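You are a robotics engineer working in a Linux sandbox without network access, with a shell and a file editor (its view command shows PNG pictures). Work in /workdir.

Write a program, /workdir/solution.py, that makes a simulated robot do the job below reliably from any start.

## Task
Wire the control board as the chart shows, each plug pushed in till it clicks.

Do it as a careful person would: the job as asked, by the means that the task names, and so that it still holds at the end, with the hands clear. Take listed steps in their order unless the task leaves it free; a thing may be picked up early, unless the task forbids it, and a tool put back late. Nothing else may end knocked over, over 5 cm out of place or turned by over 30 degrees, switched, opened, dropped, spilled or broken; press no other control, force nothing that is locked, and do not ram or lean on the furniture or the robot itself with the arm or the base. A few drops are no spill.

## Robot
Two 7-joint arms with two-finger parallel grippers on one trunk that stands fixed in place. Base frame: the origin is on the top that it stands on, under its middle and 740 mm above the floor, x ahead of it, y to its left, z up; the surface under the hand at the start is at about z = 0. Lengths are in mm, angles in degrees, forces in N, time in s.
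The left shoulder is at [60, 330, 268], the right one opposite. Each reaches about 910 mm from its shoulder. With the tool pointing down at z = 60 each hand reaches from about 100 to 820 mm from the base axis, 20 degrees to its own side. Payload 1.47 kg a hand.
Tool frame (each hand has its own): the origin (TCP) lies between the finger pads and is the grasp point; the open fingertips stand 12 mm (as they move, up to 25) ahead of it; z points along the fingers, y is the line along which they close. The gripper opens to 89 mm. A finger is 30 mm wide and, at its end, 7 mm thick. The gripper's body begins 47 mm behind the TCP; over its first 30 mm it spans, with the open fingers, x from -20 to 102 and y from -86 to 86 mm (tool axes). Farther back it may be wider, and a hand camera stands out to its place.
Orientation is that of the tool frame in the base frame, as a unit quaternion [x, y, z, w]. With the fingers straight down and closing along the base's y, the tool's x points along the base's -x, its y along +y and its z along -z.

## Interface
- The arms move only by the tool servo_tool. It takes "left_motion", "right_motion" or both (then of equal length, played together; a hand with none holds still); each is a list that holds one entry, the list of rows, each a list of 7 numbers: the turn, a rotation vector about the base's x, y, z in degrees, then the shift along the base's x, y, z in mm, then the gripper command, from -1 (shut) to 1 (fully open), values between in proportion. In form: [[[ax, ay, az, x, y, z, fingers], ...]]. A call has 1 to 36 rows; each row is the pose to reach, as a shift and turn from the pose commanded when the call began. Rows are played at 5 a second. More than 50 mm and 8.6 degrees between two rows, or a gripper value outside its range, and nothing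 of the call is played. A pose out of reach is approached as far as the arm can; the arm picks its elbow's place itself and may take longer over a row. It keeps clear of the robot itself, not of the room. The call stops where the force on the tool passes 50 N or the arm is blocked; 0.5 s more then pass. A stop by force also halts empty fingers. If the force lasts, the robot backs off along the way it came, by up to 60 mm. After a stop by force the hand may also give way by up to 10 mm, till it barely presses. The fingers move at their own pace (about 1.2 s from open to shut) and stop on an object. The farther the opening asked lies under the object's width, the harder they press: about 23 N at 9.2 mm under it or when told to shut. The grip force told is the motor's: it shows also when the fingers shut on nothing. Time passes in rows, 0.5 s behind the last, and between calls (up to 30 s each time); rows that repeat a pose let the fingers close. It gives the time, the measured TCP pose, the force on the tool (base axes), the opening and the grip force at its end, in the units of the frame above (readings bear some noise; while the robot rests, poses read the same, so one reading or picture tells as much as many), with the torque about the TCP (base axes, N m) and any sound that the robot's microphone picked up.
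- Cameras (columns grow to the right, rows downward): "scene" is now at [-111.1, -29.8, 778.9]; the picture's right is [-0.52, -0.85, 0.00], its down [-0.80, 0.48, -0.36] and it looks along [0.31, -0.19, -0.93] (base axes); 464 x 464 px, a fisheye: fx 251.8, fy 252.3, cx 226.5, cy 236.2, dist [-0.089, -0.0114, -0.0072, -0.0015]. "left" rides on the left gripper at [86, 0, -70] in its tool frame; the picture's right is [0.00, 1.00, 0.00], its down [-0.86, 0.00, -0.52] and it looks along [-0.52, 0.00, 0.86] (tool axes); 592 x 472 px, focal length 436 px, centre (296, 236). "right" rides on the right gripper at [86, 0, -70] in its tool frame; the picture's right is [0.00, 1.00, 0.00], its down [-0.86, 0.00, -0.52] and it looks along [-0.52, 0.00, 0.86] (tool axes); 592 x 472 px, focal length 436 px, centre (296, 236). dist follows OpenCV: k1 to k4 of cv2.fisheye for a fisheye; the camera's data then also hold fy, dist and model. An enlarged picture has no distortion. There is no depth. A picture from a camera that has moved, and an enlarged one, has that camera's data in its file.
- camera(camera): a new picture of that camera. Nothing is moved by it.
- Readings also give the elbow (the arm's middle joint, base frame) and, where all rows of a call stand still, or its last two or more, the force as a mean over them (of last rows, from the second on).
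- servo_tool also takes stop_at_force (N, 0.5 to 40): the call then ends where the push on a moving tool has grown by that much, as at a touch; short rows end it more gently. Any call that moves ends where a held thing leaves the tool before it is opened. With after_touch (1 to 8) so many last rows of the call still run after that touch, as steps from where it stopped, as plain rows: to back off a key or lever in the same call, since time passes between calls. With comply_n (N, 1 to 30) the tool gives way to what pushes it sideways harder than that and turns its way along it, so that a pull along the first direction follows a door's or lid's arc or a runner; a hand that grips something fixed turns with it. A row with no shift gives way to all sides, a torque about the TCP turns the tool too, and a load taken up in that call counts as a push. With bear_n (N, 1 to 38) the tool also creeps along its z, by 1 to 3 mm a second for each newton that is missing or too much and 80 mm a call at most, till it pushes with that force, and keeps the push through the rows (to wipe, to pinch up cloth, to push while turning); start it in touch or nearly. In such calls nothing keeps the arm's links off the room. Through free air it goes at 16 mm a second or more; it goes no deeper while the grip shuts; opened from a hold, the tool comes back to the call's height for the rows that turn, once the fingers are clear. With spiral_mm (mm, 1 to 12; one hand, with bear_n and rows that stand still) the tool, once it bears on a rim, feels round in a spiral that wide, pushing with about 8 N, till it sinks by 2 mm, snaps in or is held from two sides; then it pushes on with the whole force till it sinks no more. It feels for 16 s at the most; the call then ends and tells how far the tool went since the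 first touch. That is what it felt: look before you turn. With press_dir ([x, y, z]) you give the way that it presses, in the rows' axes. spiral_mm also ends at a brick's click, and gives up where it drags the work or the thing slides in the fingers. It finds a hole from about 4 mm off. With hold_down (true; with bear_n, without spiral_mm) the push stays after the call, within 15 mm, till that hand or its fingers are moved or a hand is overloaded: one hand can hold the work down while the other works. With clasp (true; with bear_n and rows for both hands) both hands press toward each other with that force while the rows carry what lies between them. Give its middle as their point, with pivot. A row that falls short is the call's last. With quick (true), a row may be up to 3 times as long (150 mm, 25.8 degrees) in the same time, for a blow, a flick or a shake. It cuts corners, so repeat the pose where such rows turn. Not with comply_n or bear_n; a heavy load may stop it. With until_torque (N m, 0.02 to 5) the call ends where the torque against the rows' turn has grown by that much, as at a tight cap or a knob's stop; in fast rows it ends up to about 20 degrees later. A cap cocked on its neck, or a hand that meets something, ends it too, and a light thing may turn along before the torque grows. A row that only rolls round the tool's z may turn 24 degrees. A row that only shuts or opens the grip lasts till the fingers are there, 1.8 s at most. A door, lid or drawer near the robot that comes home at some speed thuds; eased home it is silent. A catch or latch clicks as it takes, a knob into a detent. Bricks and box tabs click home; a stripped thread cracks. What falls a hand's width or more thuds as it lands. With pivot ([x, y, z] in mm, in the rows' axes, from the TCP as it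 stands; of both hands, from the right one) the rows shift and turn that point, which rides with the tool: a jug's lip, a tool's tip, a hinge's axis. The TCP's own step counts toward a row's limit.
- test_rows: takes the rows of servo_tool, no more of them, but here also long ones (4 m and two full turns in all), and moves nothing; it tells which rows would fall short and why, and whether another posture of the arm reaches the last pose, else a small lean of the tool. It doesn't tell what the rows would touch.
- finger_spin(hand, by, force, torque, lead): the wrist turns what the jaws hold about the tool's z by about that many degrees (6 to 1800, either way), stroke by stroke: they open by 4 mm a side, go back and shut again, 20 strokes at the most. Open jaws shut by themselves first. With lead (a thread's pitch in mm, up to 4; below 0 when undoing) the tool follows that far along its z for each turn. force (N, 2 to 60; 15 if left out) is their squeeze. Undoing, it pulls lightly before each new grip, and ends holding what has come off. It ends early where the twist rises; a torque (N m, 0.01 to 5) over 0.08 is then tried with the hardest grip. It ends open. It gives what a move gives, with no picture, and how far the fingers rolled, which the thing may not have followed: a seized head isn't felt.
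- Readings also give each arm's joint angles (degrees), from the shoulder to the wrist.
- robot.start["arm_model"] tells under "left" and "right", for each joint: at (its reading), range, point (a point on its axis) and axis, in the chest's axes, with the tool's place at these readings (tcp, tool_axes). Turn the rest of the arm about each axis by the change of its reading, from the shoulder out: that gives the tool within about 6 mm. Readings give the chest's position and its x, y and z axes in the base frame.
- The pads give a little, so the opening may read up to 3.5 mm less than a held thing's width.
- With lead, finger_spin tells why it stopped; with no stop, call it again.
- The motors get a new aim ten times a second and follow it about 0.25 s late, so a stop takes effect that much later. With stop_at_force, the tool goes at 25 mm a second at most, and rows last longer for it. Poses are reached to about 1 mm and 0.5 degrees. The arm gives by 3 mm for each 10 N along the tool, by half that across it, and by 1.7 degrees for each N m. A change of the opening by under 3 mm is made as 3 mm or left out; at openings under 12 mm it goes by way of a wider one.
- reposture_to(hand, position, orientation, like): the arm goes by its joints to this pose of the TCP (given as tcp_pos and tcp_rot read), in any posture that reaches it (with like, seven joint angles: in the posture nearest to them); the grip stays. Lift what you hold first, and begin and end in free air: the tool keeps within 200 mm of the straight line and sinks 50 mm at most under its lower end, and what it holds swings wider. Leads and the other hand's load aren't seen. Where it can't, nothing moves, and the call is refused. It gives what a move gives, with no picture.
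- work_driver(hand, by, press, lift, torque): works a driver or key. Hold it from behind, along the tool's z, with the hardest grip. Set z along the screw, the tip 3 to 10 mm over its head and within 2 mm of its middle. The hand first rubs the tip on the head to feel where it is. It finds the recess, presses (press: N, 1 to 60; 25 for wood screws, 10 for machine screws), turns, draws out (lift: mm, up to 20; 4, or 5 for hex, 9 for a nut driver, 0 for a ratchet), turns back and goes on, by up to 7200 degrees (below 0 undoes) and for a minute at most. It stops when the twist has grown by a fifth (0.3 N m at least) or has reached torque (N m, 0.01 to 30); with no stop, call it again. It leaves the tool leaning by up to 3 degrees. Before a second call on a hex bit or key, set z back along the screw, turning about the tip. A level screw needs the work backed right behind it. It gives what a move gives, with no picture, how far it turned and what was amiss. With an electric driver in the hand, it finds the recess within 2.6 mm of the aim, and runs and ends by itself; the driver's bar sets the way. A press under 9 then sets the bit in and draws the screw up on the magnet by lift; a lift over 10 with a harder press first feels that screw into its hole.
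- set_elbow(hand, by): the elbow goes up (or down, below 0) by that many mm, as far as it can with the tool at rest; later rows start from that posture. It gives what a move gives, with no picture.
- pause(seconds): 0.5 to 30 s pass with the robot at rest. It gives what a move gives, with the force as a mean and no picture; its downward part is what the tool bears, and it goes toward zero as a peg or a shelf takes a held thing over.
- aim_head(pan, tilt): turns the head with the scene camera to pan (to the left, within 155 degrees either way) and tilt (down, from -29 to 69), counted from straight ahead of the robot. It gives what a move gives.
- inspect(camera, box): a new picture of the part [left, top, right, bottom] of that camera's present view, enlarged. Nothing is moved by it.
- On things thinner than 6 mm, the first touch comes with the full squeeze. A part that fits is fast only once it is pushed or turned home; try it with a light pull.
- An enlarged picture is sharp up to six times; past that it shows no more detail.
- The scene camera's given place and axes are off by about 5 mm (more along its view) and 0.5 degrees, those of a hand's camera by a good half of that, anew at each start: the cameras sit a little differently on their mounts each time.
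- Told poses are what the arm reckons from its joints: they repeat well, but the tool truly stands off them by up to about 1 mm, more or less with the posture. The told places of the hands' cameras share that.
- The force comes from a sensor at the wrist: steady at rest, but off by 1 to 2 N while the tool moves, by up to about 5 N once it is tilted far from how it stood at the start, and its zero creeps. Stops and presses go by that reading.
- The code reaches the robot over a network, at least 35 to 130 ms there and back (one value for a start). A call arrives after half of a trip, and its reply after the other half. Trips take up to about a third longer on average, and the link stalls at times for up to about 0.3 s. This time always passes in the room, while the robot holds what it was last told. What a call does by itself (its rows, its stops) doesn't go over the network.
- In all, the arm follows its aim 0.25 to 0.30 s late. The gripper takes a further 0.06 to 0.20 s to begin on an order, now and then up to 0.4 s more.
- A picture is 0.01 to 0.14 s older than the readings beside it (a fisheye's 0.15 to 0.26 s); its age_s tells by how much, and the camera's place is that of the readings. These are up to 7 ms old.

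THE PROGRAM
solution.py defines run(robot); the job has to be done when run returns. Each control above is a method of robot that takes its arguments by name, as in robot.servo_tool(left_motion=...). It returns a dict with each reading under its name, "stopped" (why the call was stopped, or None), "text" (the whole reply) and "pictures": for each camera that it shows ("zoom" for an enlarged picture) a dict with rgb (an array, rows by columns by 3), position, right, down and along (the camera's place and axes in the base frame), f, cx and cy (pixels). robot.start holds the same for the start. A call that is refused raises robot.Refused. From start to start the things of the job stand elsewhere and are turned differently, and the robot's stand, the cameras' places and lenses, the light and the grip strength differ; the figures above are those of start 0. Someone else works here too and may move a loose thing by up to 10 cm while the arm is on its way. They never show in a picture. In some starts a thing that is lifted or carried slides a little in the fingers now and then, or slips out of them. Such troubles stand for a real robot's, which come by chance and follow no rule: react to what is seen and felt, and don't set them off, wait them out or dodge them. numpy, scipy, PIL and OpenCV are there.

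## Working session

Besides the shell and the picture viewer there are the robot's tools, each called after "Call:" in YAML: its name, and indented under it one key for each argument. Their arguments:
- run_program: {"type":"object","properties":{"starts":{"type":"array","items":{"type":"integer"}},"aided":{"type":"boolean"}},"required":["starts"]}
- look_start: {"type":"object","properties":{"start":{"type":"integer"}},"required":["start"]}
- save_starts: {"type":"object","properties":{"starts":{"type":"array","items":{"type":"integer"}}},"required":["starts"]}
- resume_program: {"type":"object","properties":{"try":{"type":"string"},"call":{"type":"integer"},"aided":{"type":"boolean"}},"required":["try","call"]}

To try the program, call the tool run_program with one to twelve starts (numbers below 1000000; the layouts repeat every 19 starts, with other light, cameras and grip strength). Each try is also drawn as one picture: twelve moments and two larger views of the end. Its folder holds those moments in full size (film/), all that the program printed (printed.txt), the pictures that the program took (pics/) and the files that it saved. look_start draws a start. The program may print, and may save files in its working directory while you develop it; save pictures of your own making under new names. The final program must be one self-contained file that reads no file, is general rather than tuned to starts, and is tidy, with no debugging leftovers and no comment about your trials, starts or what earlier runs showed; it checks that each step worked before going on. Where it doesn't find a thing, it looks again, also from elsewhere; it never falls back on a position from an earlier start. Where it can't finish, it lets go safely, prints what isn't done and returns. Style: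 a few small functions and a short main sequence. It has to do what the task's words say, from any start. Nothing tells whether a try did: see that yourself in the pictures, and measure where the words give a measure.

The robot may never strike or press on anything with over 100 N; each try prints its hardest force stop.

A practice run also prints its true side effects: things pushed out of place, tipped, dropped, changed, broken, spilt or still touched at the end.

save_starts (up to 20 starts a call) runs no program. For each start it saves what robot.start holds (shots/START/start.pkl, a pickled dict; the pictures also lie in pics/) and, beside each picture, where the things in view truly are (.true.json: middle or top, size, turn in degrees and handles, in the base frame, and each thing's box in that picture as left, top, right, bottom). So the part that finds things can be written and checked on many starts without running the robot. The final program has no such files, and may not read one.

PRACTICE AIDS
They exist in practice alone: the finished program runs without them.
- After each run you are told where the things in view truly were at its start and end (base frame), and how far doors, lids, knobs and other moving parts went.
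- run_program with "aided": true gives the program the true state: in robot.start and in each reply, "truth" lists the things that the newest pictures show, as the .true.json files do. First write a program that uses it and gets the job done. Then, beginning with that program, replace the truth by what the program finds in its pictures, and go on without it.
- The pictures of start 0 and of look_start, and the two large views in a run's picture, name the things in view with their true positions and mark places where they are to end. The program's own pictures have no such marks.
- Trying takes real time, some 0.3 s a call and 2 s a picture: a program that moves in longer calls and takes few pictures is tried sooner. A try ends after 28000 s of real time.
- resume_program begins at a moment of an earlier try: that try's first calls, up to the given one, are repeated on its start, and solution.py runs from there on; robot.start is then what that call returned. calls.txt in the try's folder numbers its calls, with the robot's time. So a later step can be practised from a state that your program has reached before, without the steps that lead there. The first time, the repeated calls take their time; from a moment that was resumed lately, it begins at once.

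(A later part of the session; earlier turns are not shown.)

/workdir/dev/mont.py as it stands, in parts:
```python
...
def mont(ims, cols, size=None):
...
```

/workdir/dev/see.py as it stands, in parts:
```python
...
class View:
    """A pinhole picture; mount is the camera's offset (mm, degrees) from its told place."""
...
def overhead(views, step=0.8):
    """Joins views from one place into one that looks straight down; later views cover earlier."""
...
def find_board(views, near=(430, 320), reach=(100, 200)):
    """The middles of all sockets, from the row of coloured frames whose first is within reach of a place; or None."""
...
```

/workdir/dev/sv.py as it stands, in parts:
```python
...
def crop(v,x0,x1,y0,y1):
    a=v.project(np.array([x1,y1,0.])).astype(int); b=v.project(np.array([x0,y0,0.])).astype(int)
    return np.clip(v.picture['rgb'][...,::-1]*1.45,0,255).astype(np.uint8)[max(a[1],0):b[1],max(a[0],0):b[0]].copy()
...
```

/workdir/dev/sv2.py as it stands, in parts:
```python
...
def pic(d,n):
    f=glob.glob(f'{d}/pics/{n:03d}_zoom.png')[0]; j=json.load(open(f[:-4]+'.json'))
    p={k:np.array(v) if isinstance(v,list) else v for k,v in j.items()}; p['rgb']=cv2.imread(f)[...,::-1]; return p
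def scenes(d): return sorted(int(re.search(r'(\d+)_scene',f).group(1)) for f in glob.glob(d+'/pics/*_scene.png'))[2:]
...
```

Call:
run_program:
  starts: [133,135,136,139,140,141,142,144,146,147,150,151]

```text
start 133: the program ran to its end; ended at 1154 s after 798 calls; force stops 0; side effects: none; picture: runs/032_start133/film.png
truly, at the start (base frame, mm): blue network lead middle [211.0, 183.0, 4.0]; orange lamp lead middle [214.0, 129.0, 4.0]; yellow bus lead middle [221.0, 45.0, 3.0]; yellow bus lead middle [195.0, -40.0, 3.0]; yellow bus lead middle [289.0, -88.0, 3.0]; yellow bus plug middle [351.0, -60.0, 6.0], turned -84.0 degrees; yellow bus lead middle [241.0, -206.0, 3.0]; yellow bus lead middle [265.0, -291.0, 3.0]; yellow bus plug middle [355.0, -292.0, 6.0], turned -104.0 degrees; wiring chart middle [611.0, -147.0, 133.0], turned -91.0 degrees; white middle plate middle [420.0, -520.0, 15.0], turned -80.0 degrees; left roller board middle [270.0, -515.0, 5.0], turned -90.0 degrees
truly, at the end (base frame, mm): blue network lead middle [304.0, 180.0, 19.0]; blue network plug middle [390.0, 132.0, 27.0], turned -90.0 degrees; orange lamp lead middle [310.0, 126.0, 16.0]; orange lamp plug middle [389.0, 181.0, 27.0], turned -89.0 degrees; orange lamp plug middle [389.0, 95.0, 27.0], turned -90.0 degrees; yellow bus lead middle [302.0, 37.0, 15.0]; yellow bus plug middle [388.0, 58.0, 27.0], turned -90.0 degrees; yellow bus plug middle [388.0, 16.0, 27.0], turned -90.0 degrees; yellow bus lead middle [304.0, -112.0, 14.0]; yellow bus plug middle [388.0, -57.0, 27.0], turned -89.0 degrees; yellow bus plug middle [388.0, -165.0, 27.0], turned -91.0 degrees; yellow bus lead middle [312.0, -96.0, 20.0]; yellow bus plug middle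 [388.0, -20.0, 27.0], turned -90.0 degrees; yellow bus plug middle [388.0, -130.0, 27.0], turned -90.0 degrees; yellow bus lead middle [304.0, -148.0, 16.0]; yellow bus plug middle [388.0, -93.0, 27.0], turned -89.0 degrees
The board is wired.

start 135: the program ran to its end; ended at 1124 s after 799 calls; force stops 0; side effects: none; picture: runs/032_start135/film.png
truly, at the start (base frame, mm): blue network lead middle [289.0, 364.0, 3.0]; orange lamp lead middle [248.0, 289.0, 3.0]; yellow bus lead middle [231.0, 173.0, 3.0]; yellow bus lead middle [315.0, 120.0, 3.0]; yellow bus plug middle [398.0, 157.0, 6.0], turned -84.0 degrees; yellow bus plug middle [403.0, 115.0, 6.0], turned -84.0 degrees; yellow bus lead middle [317.0, 19.0, 3.0]; yellow bus plug middle [403.0, 44.0, 6.0], turned -87.0 degrees; yellow bus plug middle [405.0, 2.0, 6.0], turned -87.0 degrees; yellow bus lead middle [276.0, -68.0, 3.0]; yellow bus plug middle [363.0, -45.0, 6.0], turned -88.0 degrees; yellow bus plug middle [364.0, -87.0, 6.0], turned -88.0 degrees; yellow bus lead middle [212.0, -169.0, 3.0]; yellow bus plug middle [302.0, -171.0, 6.0], turned -77.0 degrees; wiring chart middle [664.0, 137.0, 133.0], turned -87.0 degrees; left roller board middle [320.0, -365.0, 5.0], turned -90.0 degrees
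truly, at the end (base frame, mm): blue network lead middle [353.0, 336.0, 16.0]; blue network plug middle [440.0, 390.0, 27.0], turned -90.0 degrees; blue network plug middle [440.0, 282.0, 27.0], turned -90.0 degrees; orange lamp lead middle [352.0, 288.0, 14.0]; orange lamp plug middle [439.0, 331.0, 27.0], turned -90.0 degrees; orange lamp plug middle [439.0, 245.0, 27.0], turned -90.0 degrees; yellow bus lead middle [352.0, 187.0, 15.0]; yellow bus plug middle [438.0, 208.0, 27.0], turned -90.0 degrees; yellow bus plug middle [438.0, 166.0, 27.0], turned -90.0 degrees; yellow bus lead middle [354.0, 71.0, 18.0]; yellow bus plug middle [438.0, 130.0, 27.0], turned -90.0 degrees; yellow bus plug middle [438.0, 20.0, 27.0], turned -90.0 degrees; yellow bus lead middle [354.0, 39.0, 14.0]; yellow bus plug middle [438.0, 93.0, 27.0], turned -90.0 degrees; yellow bus plug middle [438.0, -16.0, 27.0], turned -90.0 degrees; yellow bus lead middle [354.0, 3.0, 16.0]
The board is wired.

start 136: the program ran to its end; ended at 1140 s after 819 calls; force stops 0; side effects: none; picture: runs/032_start136/film.png
truly, at the start (base frame, mm): blue network lead middle [309.0, 198.0, 3.0]; blue network plug middle [397.0, 223.0, 6.0], turned -88.0 degrees; blue network plug middle [399.0, 181.0, 6.0], turned -88.0 degrees; orange lamp lead middle [248.0, 127.0, 3.0]; yellow bus lead middle [252.0, 37.0, 3.0]; yellow bus lead middle [268.0, -38.0, 3.0]; yellow bus lead middle [303.0, -123.0, 3.0]; yellow bus plug middle [392.0, -107.0, 6.0], turned -94.0 degrees; yellow bus plug middle [389.0, -149.0, 6.0], turned -93.0 degrees; yellow bus lead middle [233.0, -157.0, 4.0]; yellow bus lead middle [272.0, -246.0, 3.0]; yellow bus plug middle [362.0, -250.0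, 6.0], turned -79.0 degrees; wiring chart middle [651.0, -32.0, 133.0], turned -90.0 degrees; white middle plate middle [470.0, -520.0, 15.0], turned -80.0 degrees; left roller board middle [320.0, -515.0, 5.0], turned -90.0 degrees
truly, at the end (base frame, mm): blue network lead middle [353.0, 186.0, 17.0]; blue network plug middle [440.0, 240.0, 27.0], turned -90.0 degrees; blue network plug middle [440.0, 132.0, 27.0], turned -90.0 degrees; orange lamp lead middle [352.0, 138.0, 15.0]; orange lamp plug middle [439.0, 181.0, 27.0], turned -90.0 degrees; orange lamp plug middle [439.0, 95.0, 27.0], turned -90.0 degrees; yellow bus lead middle [352.0, 37.0, 15.0]; yellow bus plug middle [438.0, 58.0, 27.0], turned -90.0 degrees; yellow bus plug middle [438.0, 16.0, 27.0], turned -90.0 degrees; yellow bus lead middle [353.0, -75.0, 18.0]; yellow bus plug middle [438.0, -20.0, 27.0], turned -90.0 degrees; yellow bus plug middle [438.0, -130.0, 27.0], turned -90.0 degrees; yellow bus lead middle [354.0, -111.0, 15.0]; yellow bus plug middle [438.0, -57.0, 27.0], turned -90.0 degrees; yellow bus plug middle [438.0, -166.0, 27.0], turned -90.0 degrees; yellow bus lead middle [354.0, -148.0, 16.0]
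The board is wired.

start 139: the program ran to its end; ended at 1959 s after 1318 calls; force stops 0; side effects: none; picture: runs/032_start139/film.png
truly, at the start (base frame, mm): blue network lead middle [244.0, 276.0, 3.0]; orange lamp lead middle [209.0, 155.0, 3.0]; yellow bus lead middle [233.0, -19.0, 4.0]; yellow bus plug middle [286.0, 49.0, 6.0], turned -55.0 degrees; yellow bus plug middle [320.0, 19.0, 6.0], turned -55.0 degrees; yellow bus lead middle [245.0, -50.0, 4.0]; yellow bus plug middle [332.0, -28.0, 7.0], turned -88.0 degrees; yellow bus plug middle [332.0, -69.0, 6.0], turned -88.0 degrees; yellow bus lead middle [212.0, -116.0, 3.0]; yellow bus plug middle [302.0, -108.0, 6.0], turned -99.0 degrees; yellow bus plug middle [295.0, -150.0, 6.0], turned -99.0 degrees; yellow bus lead middle [209.0, -228.0, 3.0]; yellow bus plug middle [289.0, -188.0, 6.0], turned -77.0 degrees; yellow bus plug middle [299.0, -229.0, 6.0], turned -77.0 degrees; yellow bus lead middle [250.0, -330.0, 3.0]; yellow bus plug middle [332.0, -293.0, 6.0], turned -79.0 degrees
truly, at the end (base frame, mm): blue network lead middle [303.0, 185.0, 16.0]; blue network plug middle [390.0, 132.0, 27.0], turned -90.0 degrees; orange lamp lead middle [303.0, 138.0, 15.0]; orange lamp plug middle [389.0, 181.0, 27.0], turned -90.0 degrees; orange lamp plug middle [389.0, 95.0, 27.0], turned -90.0 degrees; yellow bus lead middle [336.0, 1.0, 19.0]; yellow bus plug middle [388.0, 16.0, 27.0], turned -91.0 degrees; yellow bus plug middle [388.0, 58.0, 27.0], turned -90.0 degrees; yellow bus lead middle [307.0, -79.0, 18.0]; yellow bus plug middle [388.0, -20.0, 27.0], turned -90.0 degrees; yellow bus plug middle [388.0, -130.0, 27.0], turned -90.0 degrees;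 yellow bus lead middle [304.0, -111.0, 14.0]; yellow bus plug middle [388.0, -57.0, 27.0], turned -90.0 degrees; yellow bus plug middle [388.0, -166.0, 27.0], turned -90.0 degrees; yellow bus lead middle [304.0, -148.0, 16.0]; yellow bus plug middle [388.0, -93.0, 27.0], turned -90.0 degrees
Looking again: a cable drew tight
Looking again: the fingers did not shut on it
Looking again: a cable drew tight
The board is wired.

start 140: the program ran to its end; ended at 1304 s after 968 calls; force stops 0; side effects: none; picture: runs/032_start140/film.png
truly, at the start (base frame, mm): orange lamp lead middle [224.0, 226.0, 3.0]; yellow bus lead middle [310.0, 176.0, 4.0]; yellow bus plug middle [401.0, 166.0, 6.0], turned -83.0 degrees; yellow bus lead middle [252.0, 133.0, 3.0]; yellow bus lead middle [310.0, 36.0, 3.0]; yellow bus plug middle [399.0, 42.0, 6.0], turned -100.0 degrees; yellow bus plug middle [392.0, 0.0, 6.0], turned -100.0 degrees; yellow bus lead middle [246.0, -36.0, 3.0]; yellow bus lead middle [305.0, -179.0, 3.0]; yellow bus plug middle [391.0, -154.0, 6.0], turned -60.0 degrees; wiring chart middle [664.0, 133.0, 133.0], turned -89.0 degrees; red roller middle [345.0, -318.0, 18.0], turned -90.0 degrees; red roller middle [297.0, -318.0, 18.0], turned -90.0 degrees
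truly, at the end (base frame, mm): blue network lead middle [353.0, 336.0, 16.0]; blue network plug middle [440.0, 390.0, 27.0], turned -90.0 degrees; blue network plug middle [440.0, 282.0, 27.0], turned -90.0 degrees; orange lamp lead middle [352.0, 288.0, 15.0]; orange lamp plug middle [439.0, 331.0, 27.0], turned -90.0 degrees; orange lamp plug middle [439.0, 245.0, 27.0], turned -90.0 degrees; yellow bus lead middle [353.0, 74.0, 18.0]; yellow bus plug middle [438.0, 130.0, 27.0], turned -90.0 degrees; yellow bus plug middle [438.0, 20.0, 27.0], turned -90.0 degrees; yellow bus lead middle [352.0, 187.0, 15.0]; yellow bus plug middle [438.0, 208.0, 27.0], turned -90.0 degrees; yellow bus plug middle [438.0, 166.0, 27.0], turned -90.0 degrees; yellow bus lead middle [354.0, 39.0, 14.0]; yellow bus plug middle [438.0, 93.0, 27.0], turned -90.0 degrees; yellow bus plug middle [438.0, -16.0, 27.0], turned -90.0 degrees; yellow bus lead middle [354.0, 2.0, 17.0]
The board is wired.

start 141: the program ran to its end; ended at 1134 s after 797 calls; force stops 0; side effects: none; picture: runs/032_start141/film.png
truly, at the start (base frame, mm): blue network lead middle [207.0, 234.0, 3.0]; blue network plug middle [277.0, 295.0, 6.0], turned -60.0 degrees; blue network plug middle [294.0, 257.0, 6.0], turned -61.0 degrees; orange lamp lead middle [187.0, 171.0, 4.0]; yellow bus lead middle [247.0, 111.0, 3.0]; yellow bus plug middle [333.0, 136.0, 6.0], turned -88.0 degrees; yellow bus plug middle [335.0, 94.0, 6.0], turned -88.0 degrees; yellow bus lead middle [230.0, 10.0, 3.0]; yellow bus plug middle [318.0, 29.0, 6.0], turned -92.0 degrees; yellow bus lead middle [236.0, -93.0, 3.0]; yellow bus lead middle [178.0, -180.0, 3.0]; yellow bus lead middle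 [209.0, -314.0, 3.0]; wiring chart middle [615.0, 40.0, 133.0], turned -93.0 degrees; white middle plate middle [420.0, -470.0, 15.0], turned -80.0 degrees; left roller board middle [270.0, -465.0, 5.0], turned -90.0 degrees
truly, at the end (base frame, mm): blue network lead middle [303.0, 236.0, 17.0]; blue network plug middle [390.0, 182.0, 27.0], turned -90.0 degrees; orange lamp lead middle [302.0, 188.0, 15.0]; orange lamp plug middle [389.0, 231.0, 27.0], turned -90.0 degrees; orange lamp plug middle [389.0, 145.0, 27.0], turned -90.0 degrees; yellow bus lead middle [302.0, 87.0, 15.0]; yellow bus plug middle [388.0, 108.0, 27.0], turned -90.0 degrees; yellow bus plug middle [388.0, 66.0, 27.0], turned -90.0 degrees; yellow bus lead middle [303.0, -25.0, 18.0]; yellow bus plug middle [388.0, 30.0, 27.0], turned -90.0 degrees; yellow bus plug middle [388.0, -80.0, 27.0], turned -90.0 degrees; yellow bus lead middle [304.0, -61.0, 14.0]; yellow bus plug middle [388.0, -7.0, 27.0], turned -90.0 degrees; yellow bus plug middle [388.0, -116.0, 27.0], turned -90.0 degrees; yellow bus lead middle [304.0, -97.0, 16.0]; yellow bus plug middle [388.0, -43.0, 27.0], turned -90.0 degrees
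The board is wired.

start 142: the program ran to its end; ended at 1160 s after 838 calls; force stops 0; side effects: none; picture: runs/032_start142/film.png
truly, at the start (base frame, mm): blue network lead middle [211.0, 334.0, 3.0]; orange lamp lead middle [266.0, 189.0, 3.0]; orange lamp plug middle [356.0, 195.0, 6.0], turned -100.0 degrees; orange lamp plug middle [349.0, 154.0, 6.0], turned -100.0 degrees; yellow bus lead middle [194.0, 100.0, 3.0]; yellow bus lead middle [226.0, 2.0, 3.0]; yellow bus lead middle [195.0, -87.0, 3.0]; yellow bus lead middle [266.0, -133.0, 3.0]; yellow bus plug middle [355.0, -111.0, 6.0], turned -96.0 degrees; yellow bus plug middle [351.0, -152.0, 6.0], turned -96.0 degrees; yellow bus lead middle [253.0, -217.0, 3.0]; wiring chart middle [611.0, 6.0, 133.0], turned -87.0 degrees; red roller middle [295.0, -418.0, 18.0], turned -90.0 degrees; white middle plate middle [420.0, -470.0, 15.0], turned -80.0 degrees; red roller middle [247.0, -418.0, 18.0], turned -90.0 degrees; red roller middle [295.0, -466.0, 18.0], turned -90.0 degrees
truly, at the end (base frame, mm): blue network lead middle [303.0, 236.0, 16.0]; blue network plug middle [390.0, 182.0, 27.0], turned -90.0 degrees; orange lamp lead middle [302.0, 189.0, 15.0]; orange lamp plug middle [389.0, 231.0, 27.0], turned -90.0 degrees; orange lamp plug middle [389.0, 145.0, 27.0], turned -90.0 degrees; yellow bus lead middle [302.0, 87.0, 15.0]; yellow bus plug middle [388.0, 108.0, 27.0], turned -90.0 degrees; yellow bus plug middle [388.0, 66.0, 27.0], turned -90.0 degrees; yellow bus lead middle [303.0, -25.0, 20.0]; yellow bus plug middle [388.0, 30.0, 28.0], turned -90.0 degrees; yellow bus plug middle [388.0, -80.0, 27.0], turned -90.0 degrees; yellow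 bus lead middle [304.0, -61.0, 14.0]; yellow bus plug middle [388.0, -7.0, 27.0], turned -90.0 degrees; yellow bus plug middle [388.0, -116.0, 27.0], turned -90.0 degrees; yellow bus lead middle [304.0, -104.0, 16.0]; yellow bus plug middle [388.0, -43.0, 27.0], turned -90.0 degrees
The board is wired.

start 144: the program ran to its end; ended at 1003 s after 712 calls; force stops 0; side effects: none; picture: runs/032_start144/film.png
truly, at the start (base frame, mm): blue network lead middle [258.0, 236.0, 3.0]; blue network plug middle [331.0, 289.0, 6.0], turned -67.0 degrees; blue network plug middle [349.0, 251.0, 6.0], turned -67.0 degrees; orange lamp lead middle [281.0, 159.0, 3.0]; orange lamp plug middle [367.0, 191.0, 6.0], turned -84.0 degrees; orange lamp plug middle [369.0, 148.0, 6.0], turned -84.0 degrees; yellow bus lead middle [228.0, 26.0, 3.0]; yellow bus plug middle [313.0, 55.0, 6.0], turned -84.0 degrees; yellow bus plug middle [318.0, 13.0, 6.0], turned -85.0 degrees; yellow bus lead middle [304.0, 69.0, 3.0]; yellow bus plug middle [394.0, 62.0, 6.0], turned -108.0 degrees; yellow bus plug middle [380.0, 22.0, 6.0], turned -108.0 degrees; yellow bus lead middle [278.0, -57.0, 3.0]; yellow bus plug middle [365.0, -38.0, 6.0], turned -91.0 degrees; yellow bus plug middle [365.0, -80.0, 6.0], turned -91.0 degrees; yellow bus lead middle [233.0, -168.0, 3.0]
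truly, at the end (base frame, mm): blue network lead middle [353.0, 236.0, 17.0]; blue network plug middle [440.0, 182.0, 27.0], turned -90.0 degrees; orange lamp lead middle [352.0, 188.0, 15.0]; orange lamp plug middle [439.0, 231.0, 27.0], turned -90.0 degrees; orange lamp plug middle [439.0, 145.0, 27.0], turned -90.0 degrees; yellow bus lead middle [356.0, 87.0, 18.0]; yellow bus plug middle [438.0, 66.0, 27.0], turned -91.0 degrees; yellow bus plug middle [437.0, 108.0, 28.0], turned -89.0 degrees; yellow bus lead middle [353.0, -25.0, 18.0]; yellow bus plug middle [438.0, 30.0, 27.0], turned -90.0 degrees; yellow bus plug middle [438.0, -79.0, 27.0], turned -91.0 degrees; yellow bus lead middle [354.0, -61.0, 15.0]; yellow bus plug middle [438.0, -7.0, 27.0], turned -89.0 degrees; yellow bus plug middle [438.0, -115.0, 27.0], turned -91.0 degrees; yellow bus lead middle [354.0, -97.0, 16.0]; yellow bus plug middle [438.0, -43.0, 27.0], turned -89.0 degrees
The board is wired.

start 146: the program ran to its end; ended at 1071 s after 779 calls; force stops 0; side effects: none; picture: runs/032_start146/film.png
truly, at the start (base frame, mm): blue network lead middle [202.0, 266.0, 3.0]; blue network plug middle [293.0, 277.0, 6.0], turned -96.0 degrees; orange lamp lead middle [301.0, 232.0, 3.0]; orange lamp plug middle [389.0, 251.0, 6.0], turned -91.0 degrees; orange lamp plug middle [388.0, 209.0, 6.0], turned -91.0 degrees; yellow bus lead middle [318.0, 150.0, 3.0]; yellow bus plug middle [407.0, 160.0, 6.0], turned -97.0 degrees; yellow bus plug middle [402.0, 119.0, 6.0], turned -97.0 degrees; yellow bus lead middle [293.0, 69.0, 3.0]; yellow bus plug middle [382.0, 78.0, 6.0], turned -98.0 degrees; yellow bus plug middle [377.0, 37.0, 6.0],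 turned -98.0 degrees; yellow bus lead middle [297.0, -35.0, 3.0]; yellow bus plug middle [385.0, -13.0, 6.0], turned -88.0 degrees; yellow bus plug middle [383.0, -52.0, 6.0], turned -88.0 degrees; yellow bus lead middle [292.0, -114.0, 3.0]; yellow bus plug middle [375.0, -101.0, 6.0], turned -95.0 degrees
truly, at the end (base frame, mm): blue network lead middle [365.0, 284.0, 21.0]; blue network plug middle [440.0, 232.0, 27.0], turned -90.0 degrees; orange lamp lead middle [353.0, 238.0, 14.0]; orange lamp plug middle [439.0, 195.0, 27.0], turned -90.0 degrees; yellow bus lead middle [352.0, 137.0, 15.0]; yellow bus plug middle [438.0, 158.0, 27.0], turned -90.0 degrees; yellow bus plug middle [438.0, 116.0, 27.0], turned -90.0 degrees; yellow bus lead middle [353.0, 24.0, 18.0]; yellow bus plug middle [438.0, 80.0, 27.0], turned -90.0 degrees; yellow bus plug middle [438.0, -30.0, 27.0], turned -90.0 degrees; yellow bus lead middle [354.0, -12.0, 14.0]; yellow bus plug middle [438.0, 43.0, 27.0], turned -89.0 degrees; yellow bus plug middle [438.0, -66.0, 27.0], turned -90.0 degrees; yellow bus lead middle [354.0, -47.0, 16.0]; yellow bus plug middle [438.0, 7.0, 27.0], turned -90.0 degrees; yellow bus plug middle [438.0, -103.0, 27.0], turned -90.0 degrees
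The board is wired.

start 147: the program ran to its end; ended at 1347 s after 935 calls; force stops 0; side effects: none; picture: runs/032_start147/film.png
truly, at the start (base frame, mm): blue network lead middle [242.0, 242.0, 3.0]; blue network plug middle [319.0, 291.0, 6.0], turned -70.0 degrees; orange lamp lead middle [234.0, 158.0, 3.0]; yellow bus lead middle [258.0, 85.0, 3.0]; yellow bus lead middle [257.0, -41.0, 5.0]; yellow bus plug middle [344.0, -14.0, 6.0], turned -60.0 degrees; yellow bus lead middle [258.0, -72.0, 23.0]; yellow bus lead middle [180.0, -141.0, 3.0]; yellow bus lead middle [205.0, -292.0, 3.0]; wiring chart middle [625.0, 82.0, 133.0], turned -89.0 degrees; white middle plate middle [420.0, -470.0, 15.0], turned -80.0 degrees; red roller middle [247.0, -418.0, 18.0], turned -90.0 degrees; red roller middle [295.0, -466.0, 18.0], turned -90.0 degrees; left roller board middle [270.0, -465.0, 5.0], turned -90.0 degrees; red roller middle [247.0, -466.0, 18.0], turned -90.0 degrees; red roller middle [247.0, -514.0, 18.0], turned -90.0 degrees
truly, at the end (base frame, mm): blue network lead middle [303.0, 236.0, 16.0]; blue network plug middle [390.0, 182.0, 27.0], turned -90.0 degrees; orange lamp lead middle [302.0, 188.0, 15.0]; orange lamp plug middle [389.0, 231.0, 27.0], turned -90.0 degrees; orange lamp plug middle [389.0, 145.0, 27.0], turned -90.0 degrees; yellow bus lead middle [302.0, 87.0, 16.0]; yellow bus plug middle [388.0, 108.0, 28.0], turned -90.0 degrees; yellow bus plug middle [388.0, 66.0, 27.0], turned -90.0 degrees; yellow bus lead middle [303.0, -25.0, 18.0]; yellow bus plug middle [388.0, 30.0, 27.0], turned -90.0 degrees; yellow bus plug middle [388.0, -80.0, 27.0], turned -90.0 degrees; yellow bus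 lead middle [304.0, -60.0, 14.0]; yellow bus plug middle [388.0, -7.0, 27.0], turned -89.0 degrees; yellow bus plug middle [388.0, -116.0, 27.0], turned -90.0 degrees; yellow bus lead middle [304.0, -98.0, 16.0]; yellow bus plug middle [388.0, -43.0, 27.0], turned -89.0 degrees
The board is wired.

start 150: the program ran to its end; ended at 1130 s after 797 calls; force stops 0; side effects: none; picture: runs/032_start150/film.png
truly, at the start (base frame, mm): blue network lead middle [292.0, 293.0, 3.0]; blue network plug middle [383.0, 275.0, 6.0], turned -62.0 degrees; orange lamp lead middle [234.0, 266.0, 3.0]; orange lamp plug middle [323.0, 249.0, 6.0], turned -114.0 degrees; yellow bus lead middle [248.0, 131.0, 3.0]; yellow bus plug middle [336.0, 116.0, 6.0], turned -86.0 degrees; yellow bus lead middle [314.0, 83.0, 3.0]; yellow bus plug middle [406.0, 93.0, 6.0], turned -107.0 degrees; yellow bus plug middle [394.0, 53.0, 6.0], turned -107.0 degrees; yellow bus lead middle [286.0, -22.0, 3.0]; yellow bus plug middle [371.0, 8.0, 6.0], turned -84.0 degrees; yellow bus plug middle [375.0, -34.0, 6.0], turned -84.0 degrees; yellow bus lead middle [318.0, -103.0, 3.0]; yellow bus plug middle [402.0, -70.0, 6.0], turned -82.0 degrees; yellow bus plug middle [408.0, -112.0, 6.0], turned -82.0 degrees; yellow bus lead middle [324.0, -250.0, 3.0]
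truly, at the end (base frame, mm): blue network lead middle [358.0, 304.0, 16.0]; blue network plug middle [440.0, 232.0, 27.0], turned -90.0 degrees; orange lamp lead middle [353.0, 238.0, 14.0]; orange lamp plug middle [439.0, 195.0, 27.0], turned -90.0 degrees; yellow bus lead middle [352.0, 137.0, 17.0]; yellow bus plug middle [438.0, 158.0, 27.0], turned -90.0 degrees; yellow bus plug middle [438.0, 116.0, 28.0], turned -90.0 degrees; yellow bus lead middle [354.0, 16.0, 18.0]; yellow bus plug middle [438.0, 80.0, 27.0], turned -90.0 degrees; yellow bus plug middle [438.0, -29.0, 27.0], turned -90.0 degrees; yellow bus lead middle [354.0, -12.0, 14.0]; yellow bus plug middle [438.0, 43.0, 27.0], turned -90.0 degrees; yellow bus plug middle [438.0, -65.0, 27.0], turned -91.0 degrees; yellow bus lead middle [354.0, -48.0, 16.0]; yellow bus plug middle [438.0, 7.0, 27.0], turned -89.0 degrees; yellow bus plug middle [438.0, -103.0, 27.0], turned -90.0 degrees
The board is wired.

start 151: the program ran to its end; ended at 1070 s after 764 calls; force stops 0; side effects: none; picture: runs/032_start151/film.png
truly, at the start (base frame, mm): blue network lead middle [238.0, 277.0, 3.0]; blue network plug middle [325.0, 308.0, 6.0], turned -84.0 degrees; blue network plug middle [329.0, 266.0, 6.0], turned -84.0 degrees; orange lamp lead middle [184.0, 156.0, 3.0]; yellow bus lead middle [263.0, 109.0, 3.0]; yellow bus plug middle [353.0, 113.0, 6.0], turned -101.0 degrees; yellow bus plug middle [345.0, 72.0, 6.0], turned -101.0 degrees; yellow bus lead middle [194.0, 8.0, 3.0]; yellow bus plug middle [283.0, 20.0, 6.0], turned -95.0 degrees; yellow bus plug middle [279.0, -22.0, 6.0], turned -95.0 degrees; yellow bus lead middle [267.0, -60.0, 3.0]; yellow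 bus plug middle [357.0, -53.0, 6.0], turned -99.0 degrees; yellow bus plug middle [350.0, -95.0, 6.0], turned -99.0 degrees; yellow bus lead middle [263.0, -138.0, 3.0]; yellow bus plug middle [353.0, -140.0, 6.0], turned -104.0 degrees; yellow bus plug middle [343.0, -180.0, 6.0], turned -104.0 degrees
truly, at the end (base frame, mm): blue network lead middle [303.0, 236.0, 16.0]; blue network plug middle [390.0, 182.0, 27.0], turned -90.0 degrees; orange lamp lead middle [303.0, 188.0, 15.0]; orange lamp plug middle [389.0, 231.0, 27.0], turned -90.0 degrees; orange lamp plug middle [389.0, 145.0, 27.0], turned -90.0 degrees; yellow bus lead middle [302.0, 87.0, 15.0]; yellow bus plug middle [388.0, 108.0, 27.0], turned -90.0 degrees; yellow bus plug middle [388.0, 66.0, 27.0], turned -90.0 degrees; yellow bus lead middle [303.0, -25.0, 19.0]; yellow bus plug middle [388.0, 30.0, 28.0], turned -90.0 degrees; yellow bus plug middle [388.0, -80.0, 27.0], turned -91.0 degrees; yellow bus lead middle [304.0, -62.0, 15.0]; yellow bus plug middle [388.0, -7.0, 27.0], turned -89.0 degrees; yellow bus plug middle [388.0, -116.0, 27.0], turned -90.0 degrees; yellow bus lead middle [304.0, -98.0, 16.0]; yellow bus plug middle [388.0, -43.0, 27.0], turned -90.0 degrees
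The board is wired.
```

```bash
cd /workdir && cat dev/sv2.py; ls runs/032_start133/film; ls runs/032_start133/pics | tail -12
```

```text
# overhead montage for runs without a log
import sys,glob,re; sys.path.insert(0,'/workdir/dev')
from sv import *
import json
def pic(d,n):
    f=glob.glob(f'{d}/pics/{n:03d}_zoom.png')[0]; j=json.load(open(f[:-4]+'.json'))
    p={k:np.array(v) if isinstance(v,list) else v for k,v in j.items()}; p['rgb']=cv2.imread(f)[...,::-1]; return p
def scenes(d): return sorted(int(re.search(r'(\d+)_scene',f).group(1)) for f in glob.glob(d+'/pics/*_scene.png'))[2:]
if __name__=='__main__':
    d=sys.argv[1]; cols=int(sys.argv[2]); box=eval(sys.argv[3]); k=float(sys.argv[4]); ns=eval('scenes(d)'+sys.argv[5])
    ims=[]
    for n in ns:
        im=crop(overhead([View(pic(d,m)) for m in range(n+1,n+5)]),*box); im=cv2.resize(im,None,fx=k,fy=k,interpolation=cv2.INTER_AREA if k<1 else cv2.INTER_CUBIC); cv2.putText(im,str(n+4),(3,im.shape[0]-6),0,.5,(0,0,255),1); ims.append(im)
    while len(ims)%cols: ims.append(ims[0]*0)
    cv2.imwrite('/workdir/dev/v.png',mont(ims,cols))
00_0s.png
01_47s.png
02_115s.png
03_174s.png
04_307s.png
05_431s.png
06_562s.png
07_663s.png
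08_811s.png
09_914s.png
10_1106s.png
11_1154s.png
827_zoom.json
827_zoom.png
841_scene.json
841_scene.png
842_zoom.json
842_zoom.png
843_zoom.json
843_zoom.png
844_zoom.json
844_zoom.png
845_zoom.json
845_zoom.png
```

View /workdir/runs/032_start139/film.png

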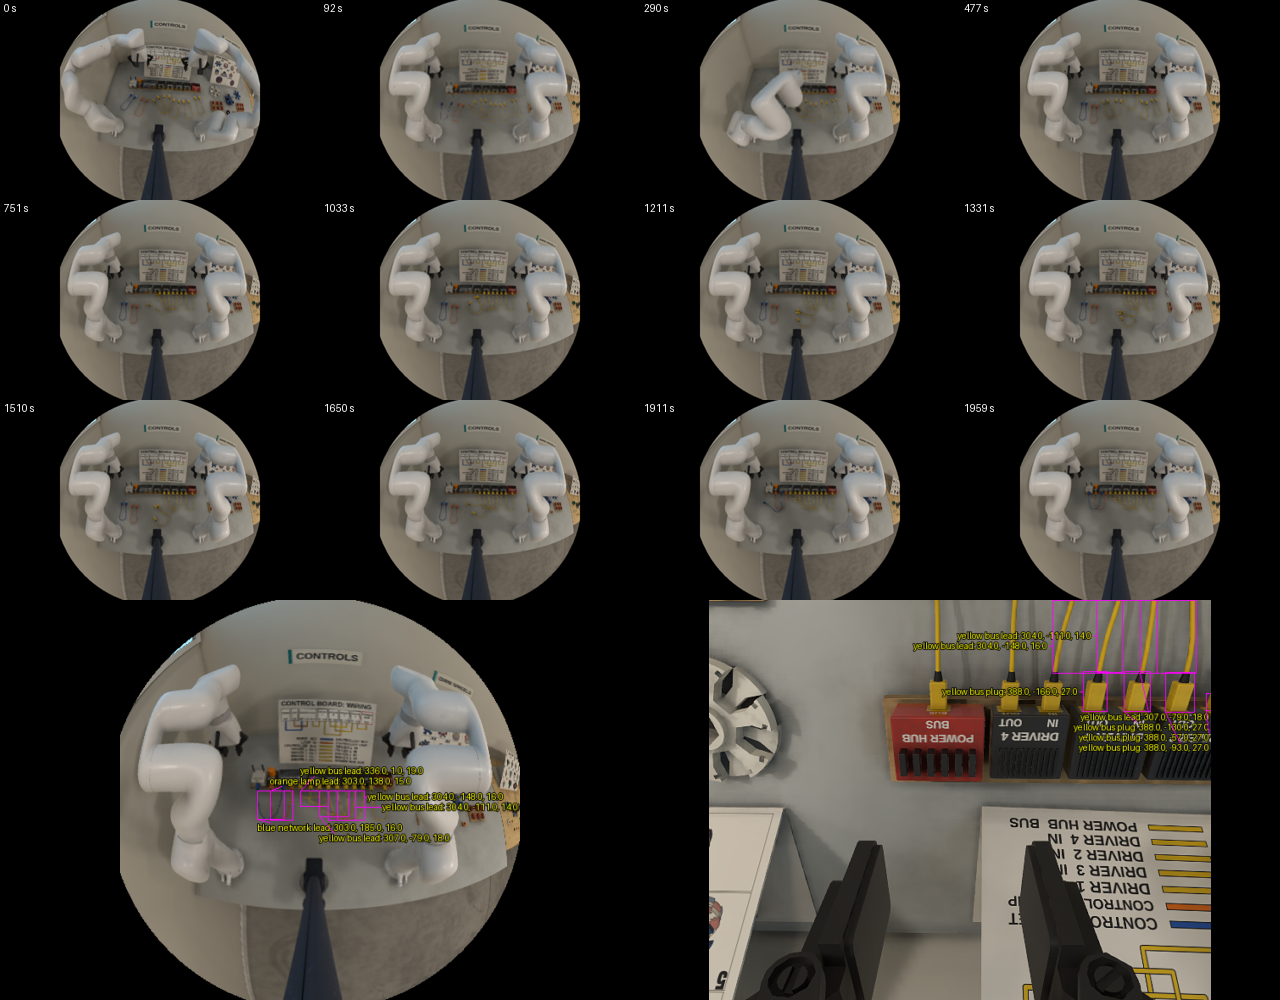

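```bash
cd /workdir && cat > dev/ends.py <<'E'
import sys,glob; sys.path.insert(0,'/workdir/dev')
from sv2 import *
from see import find_board
ds=sorted(glob.glob(f'/workdir/runs/{sys.argv[1]}_start*'))
ims=[]
for d in ds:
    n=scenes(d)[-1]
    v=overhead([View(pic(d,m)) for m in range(n+1,n+5)])
    s=find_board([v])
    if s is None: x,y=440,290
    else: x,y=s[0,:2]
    x=int(x);y=int(y)
    im=crop(v,x-200,x+50,y-610,y+70); im=cv2.resize(im,(850,312),interpolation=cv2.INTER_CUBIC)
    cv2.putText(im,d.split('start')[1],(3,im.shape[0]-6),0,.7,(0,0,255),2); ims.append(im)
cv2.imwrite('/workdir/dev/e_a.png',mont(ims[:6],2)); cv2.imwrite('/workdir/dev/e_b.png',mont(ims[6:],2))
E
python3 dev/ends.py 032
```

```text
(no output)
```

View /workdir/dev/e_a.png

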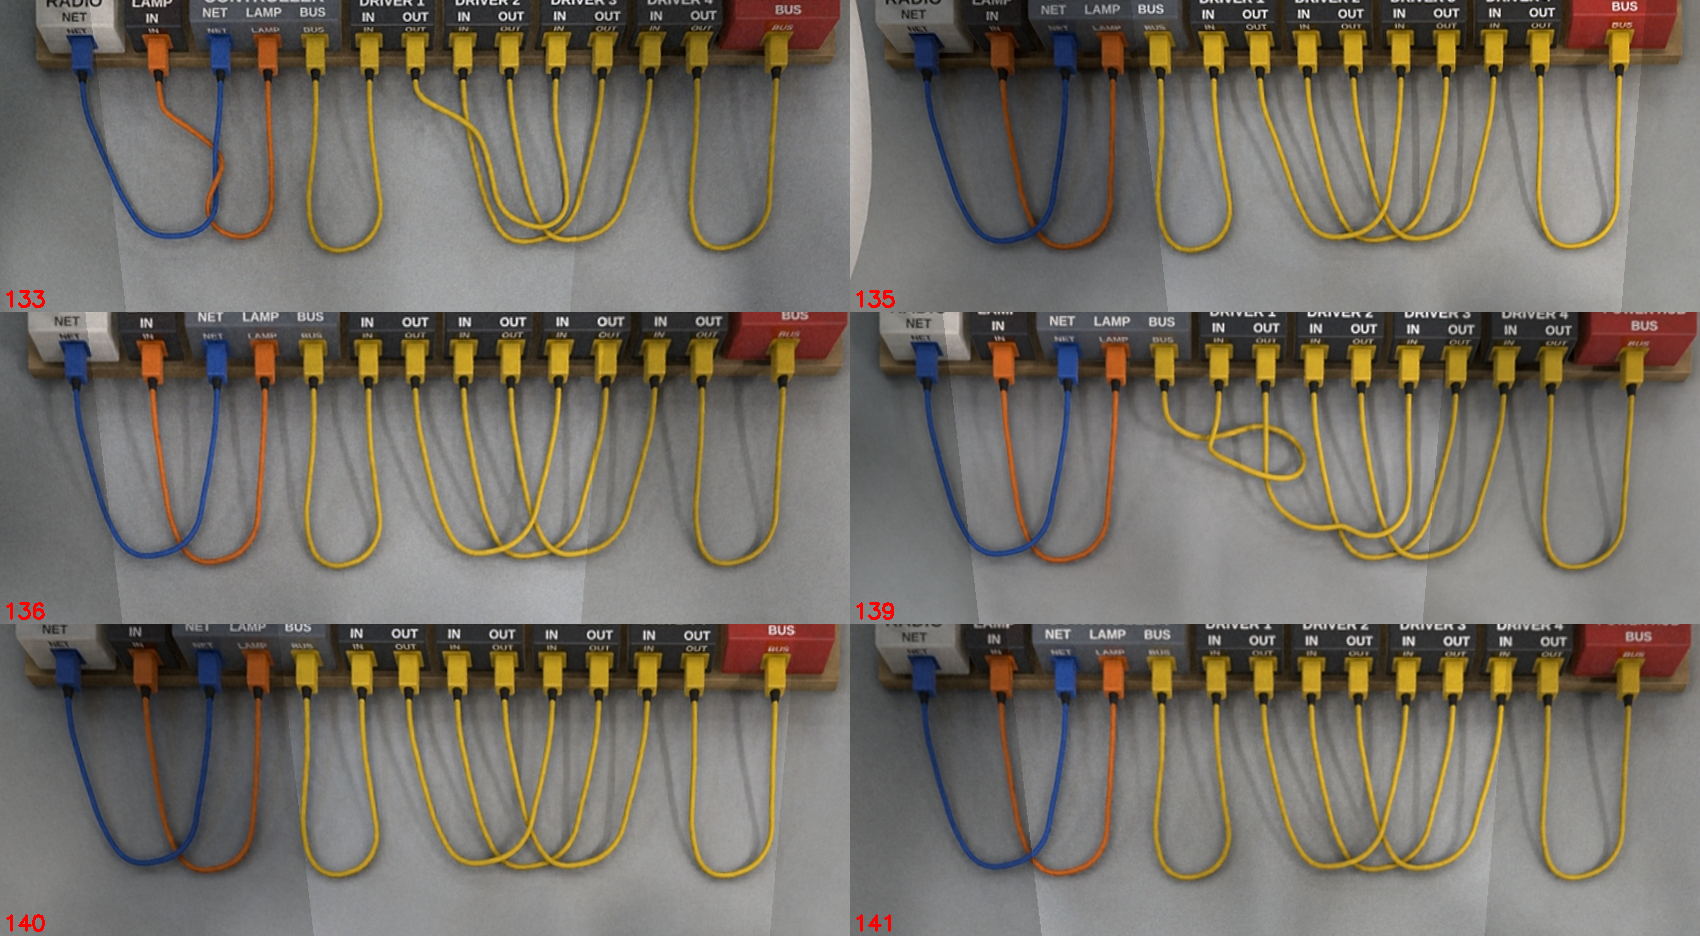

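View /workdir/dev/e_b.png

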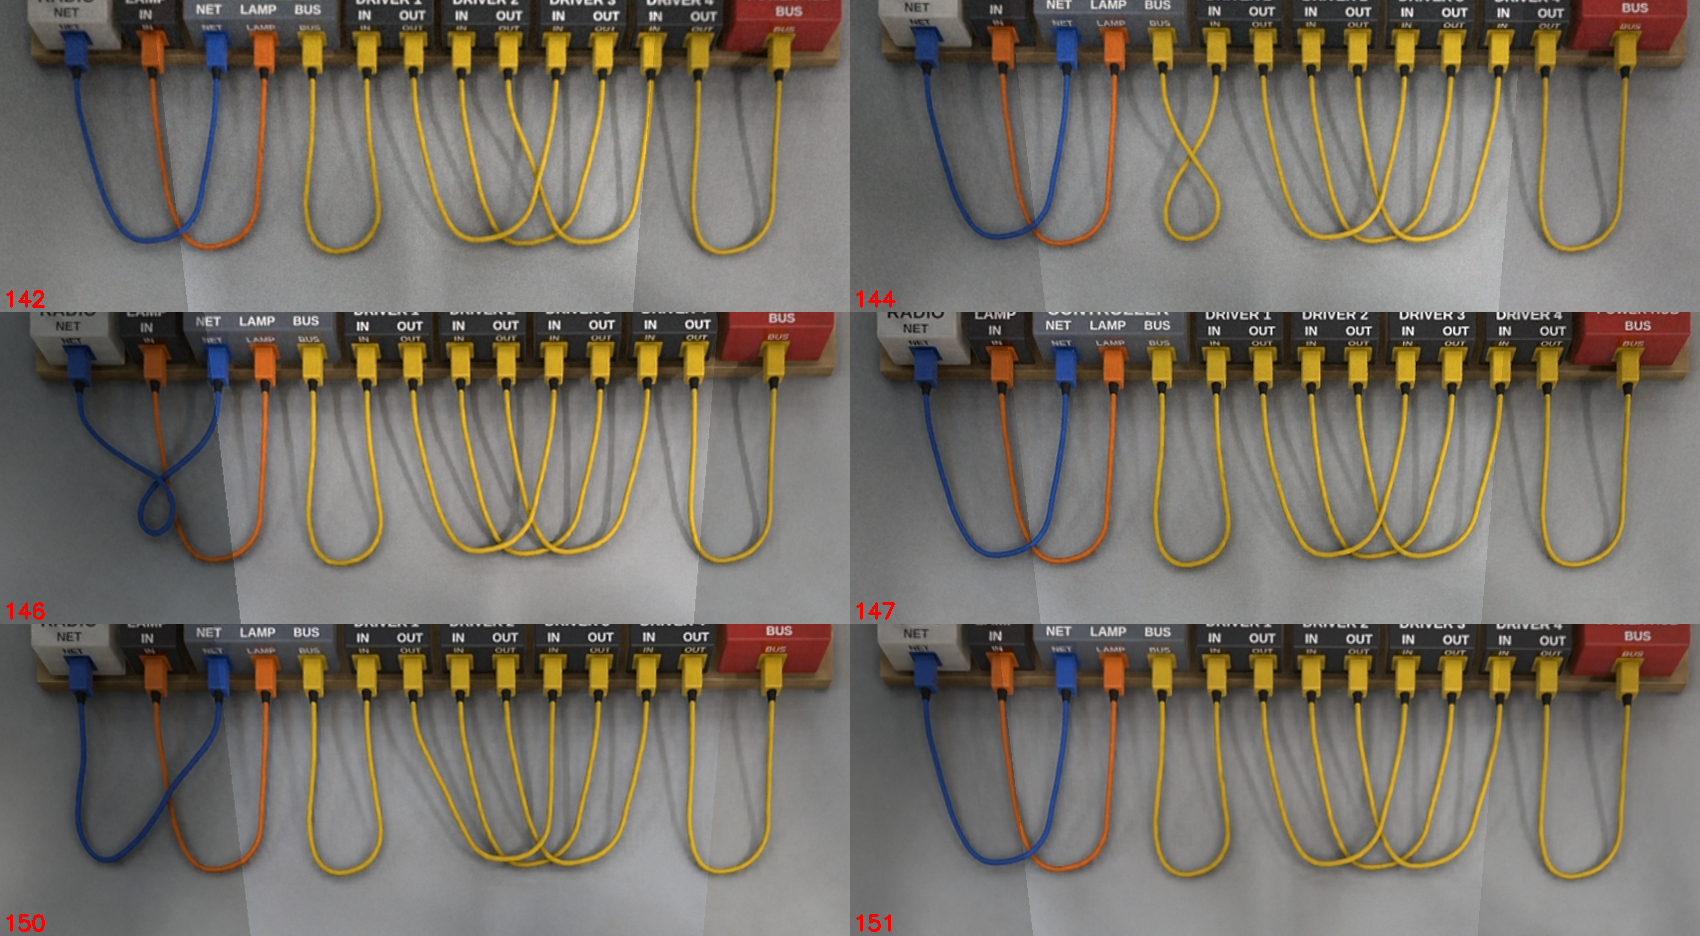

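```bash
cd /workdir && cat > dev/ends2.py <<'E'
import sys,glob; sys.path.insert(0,'/workdir/dev')
from sv2 import *
ims=[]
for s in (133,139):
    d=f'/workdir/runs/032_start{s}'; n=scenes(d)[-1]
    v=overhead([View(pic(d,m)) for m in range(n+1,n+5)],0.4) if 0 else overhead([View(pic(d,m)) for m in range(n+1,n+5)])
    ims.append(cv2.resize(crop(v,220,440,-240,90),(825,550),interpolation=cv2.INTER_CUBIC))
cv2.imwrite('/workdir/dev/e_c.png',mont(ims,2))
E
python3 dev/ends2.py; ls runs/002_start0/pics/*zoom.png runs/00[3-5]*/pics/*zoom.png | head; for f in runs/032_*/printed.txt; do echo $f $(tr '\n' ';' < $f); done; cmp solution.py runs/032_start133/solution.py && echo same
```

```text
runs/002_start0/pics/005_zoom.png
runs/002_start0/pics/008_zoom.png
runs/002_start0/pics/021_zoom.png
runs/005_start0/pics/007_zoom.png
runs/005_start0/pics/010_zoom.png
runs/005_start0/pics/013_zoom.png
runs/005_start0/pics/017_zoom.png
runs/005_start0/pics/023_zoom.png
runs/005_start0/pics/026_zoom.png
runs/005_start0/pics/029_zoom.png
runs/032_start133/printed.txt The board is wired.;
runs/032_start135/printed.txt The board is wired.;
runs/032_start136/printed.txt The board is wired.;
runs/032_start139/printed.txt Looking again: a cable drew tight;Looking again: the fingers did not shut on it;Looking again: a cable drew tight;The board is wired.;
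runs/032_start140/printed.txt The board is wired.;
runs/032_start141/printed.txt The board is wired.;
runs/032_start142/printed.txt The board is wired.;
runs/032_start144/printed.txt The board is wired.;
runs/032_start146/printed.txt The board is wired.;
runs/032_start147/printed.txt The board is wired.;
runs/032_start150/printed.txt The board is wired.;
runs/032_start151/printed.txt The board is wired.;
same
```

View /workdir/dev/e_c.png

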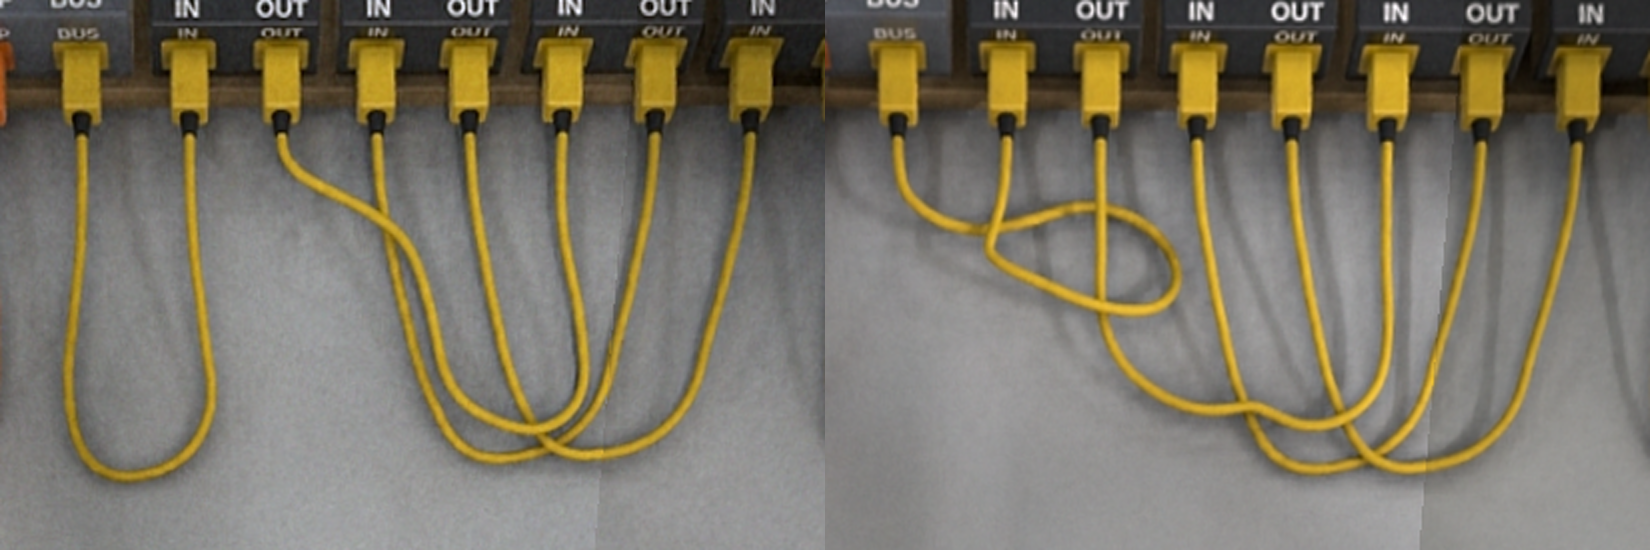

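View /workdir/runs/002_start0/pics/021_zoom.png

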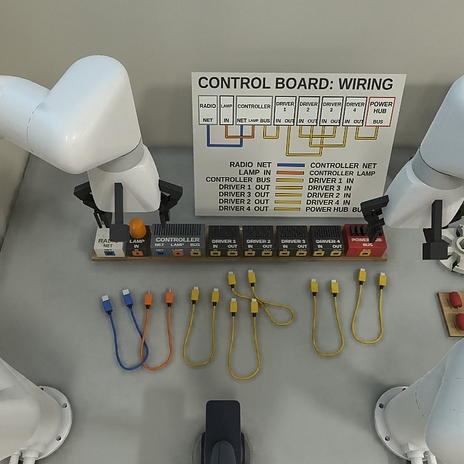

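```bash
cd /workdir && cat > dev/charts.py <<'E'
import sys,glob,json,re; sys.path.insert(0,'/workdir/dev')
from sv2 import *
from see import find_board
ims=[]
for d in sorted(glob.glob('/workdir/runs/032_start*')):
    n=scenes(d)[-1]
    j=json.load(open(f'{d}/pics/{n:03d}_scene.json')); im=cv2.imread(f'{d}/pics/{n:03d}_scene.png')
    c=im[100:205,130:330]
    c=cv2.resize(c,None,fx=2.8,fy=2.8,interpolation=cv2.INTER_LANCZOS4)
    c=np.clip(c*(230/np.percentile(c,97)),0,255).astype(np.uint8)
    cv2.putText(c,d.split('start')[1],(3,20),0,.7,(0,0,255),2); ims.append(c)
cv2.imwrite('/workdir/dev/e_d.png',mont(ims,3))
E
python3 dev/charts.py
```

```text
(no output)
```

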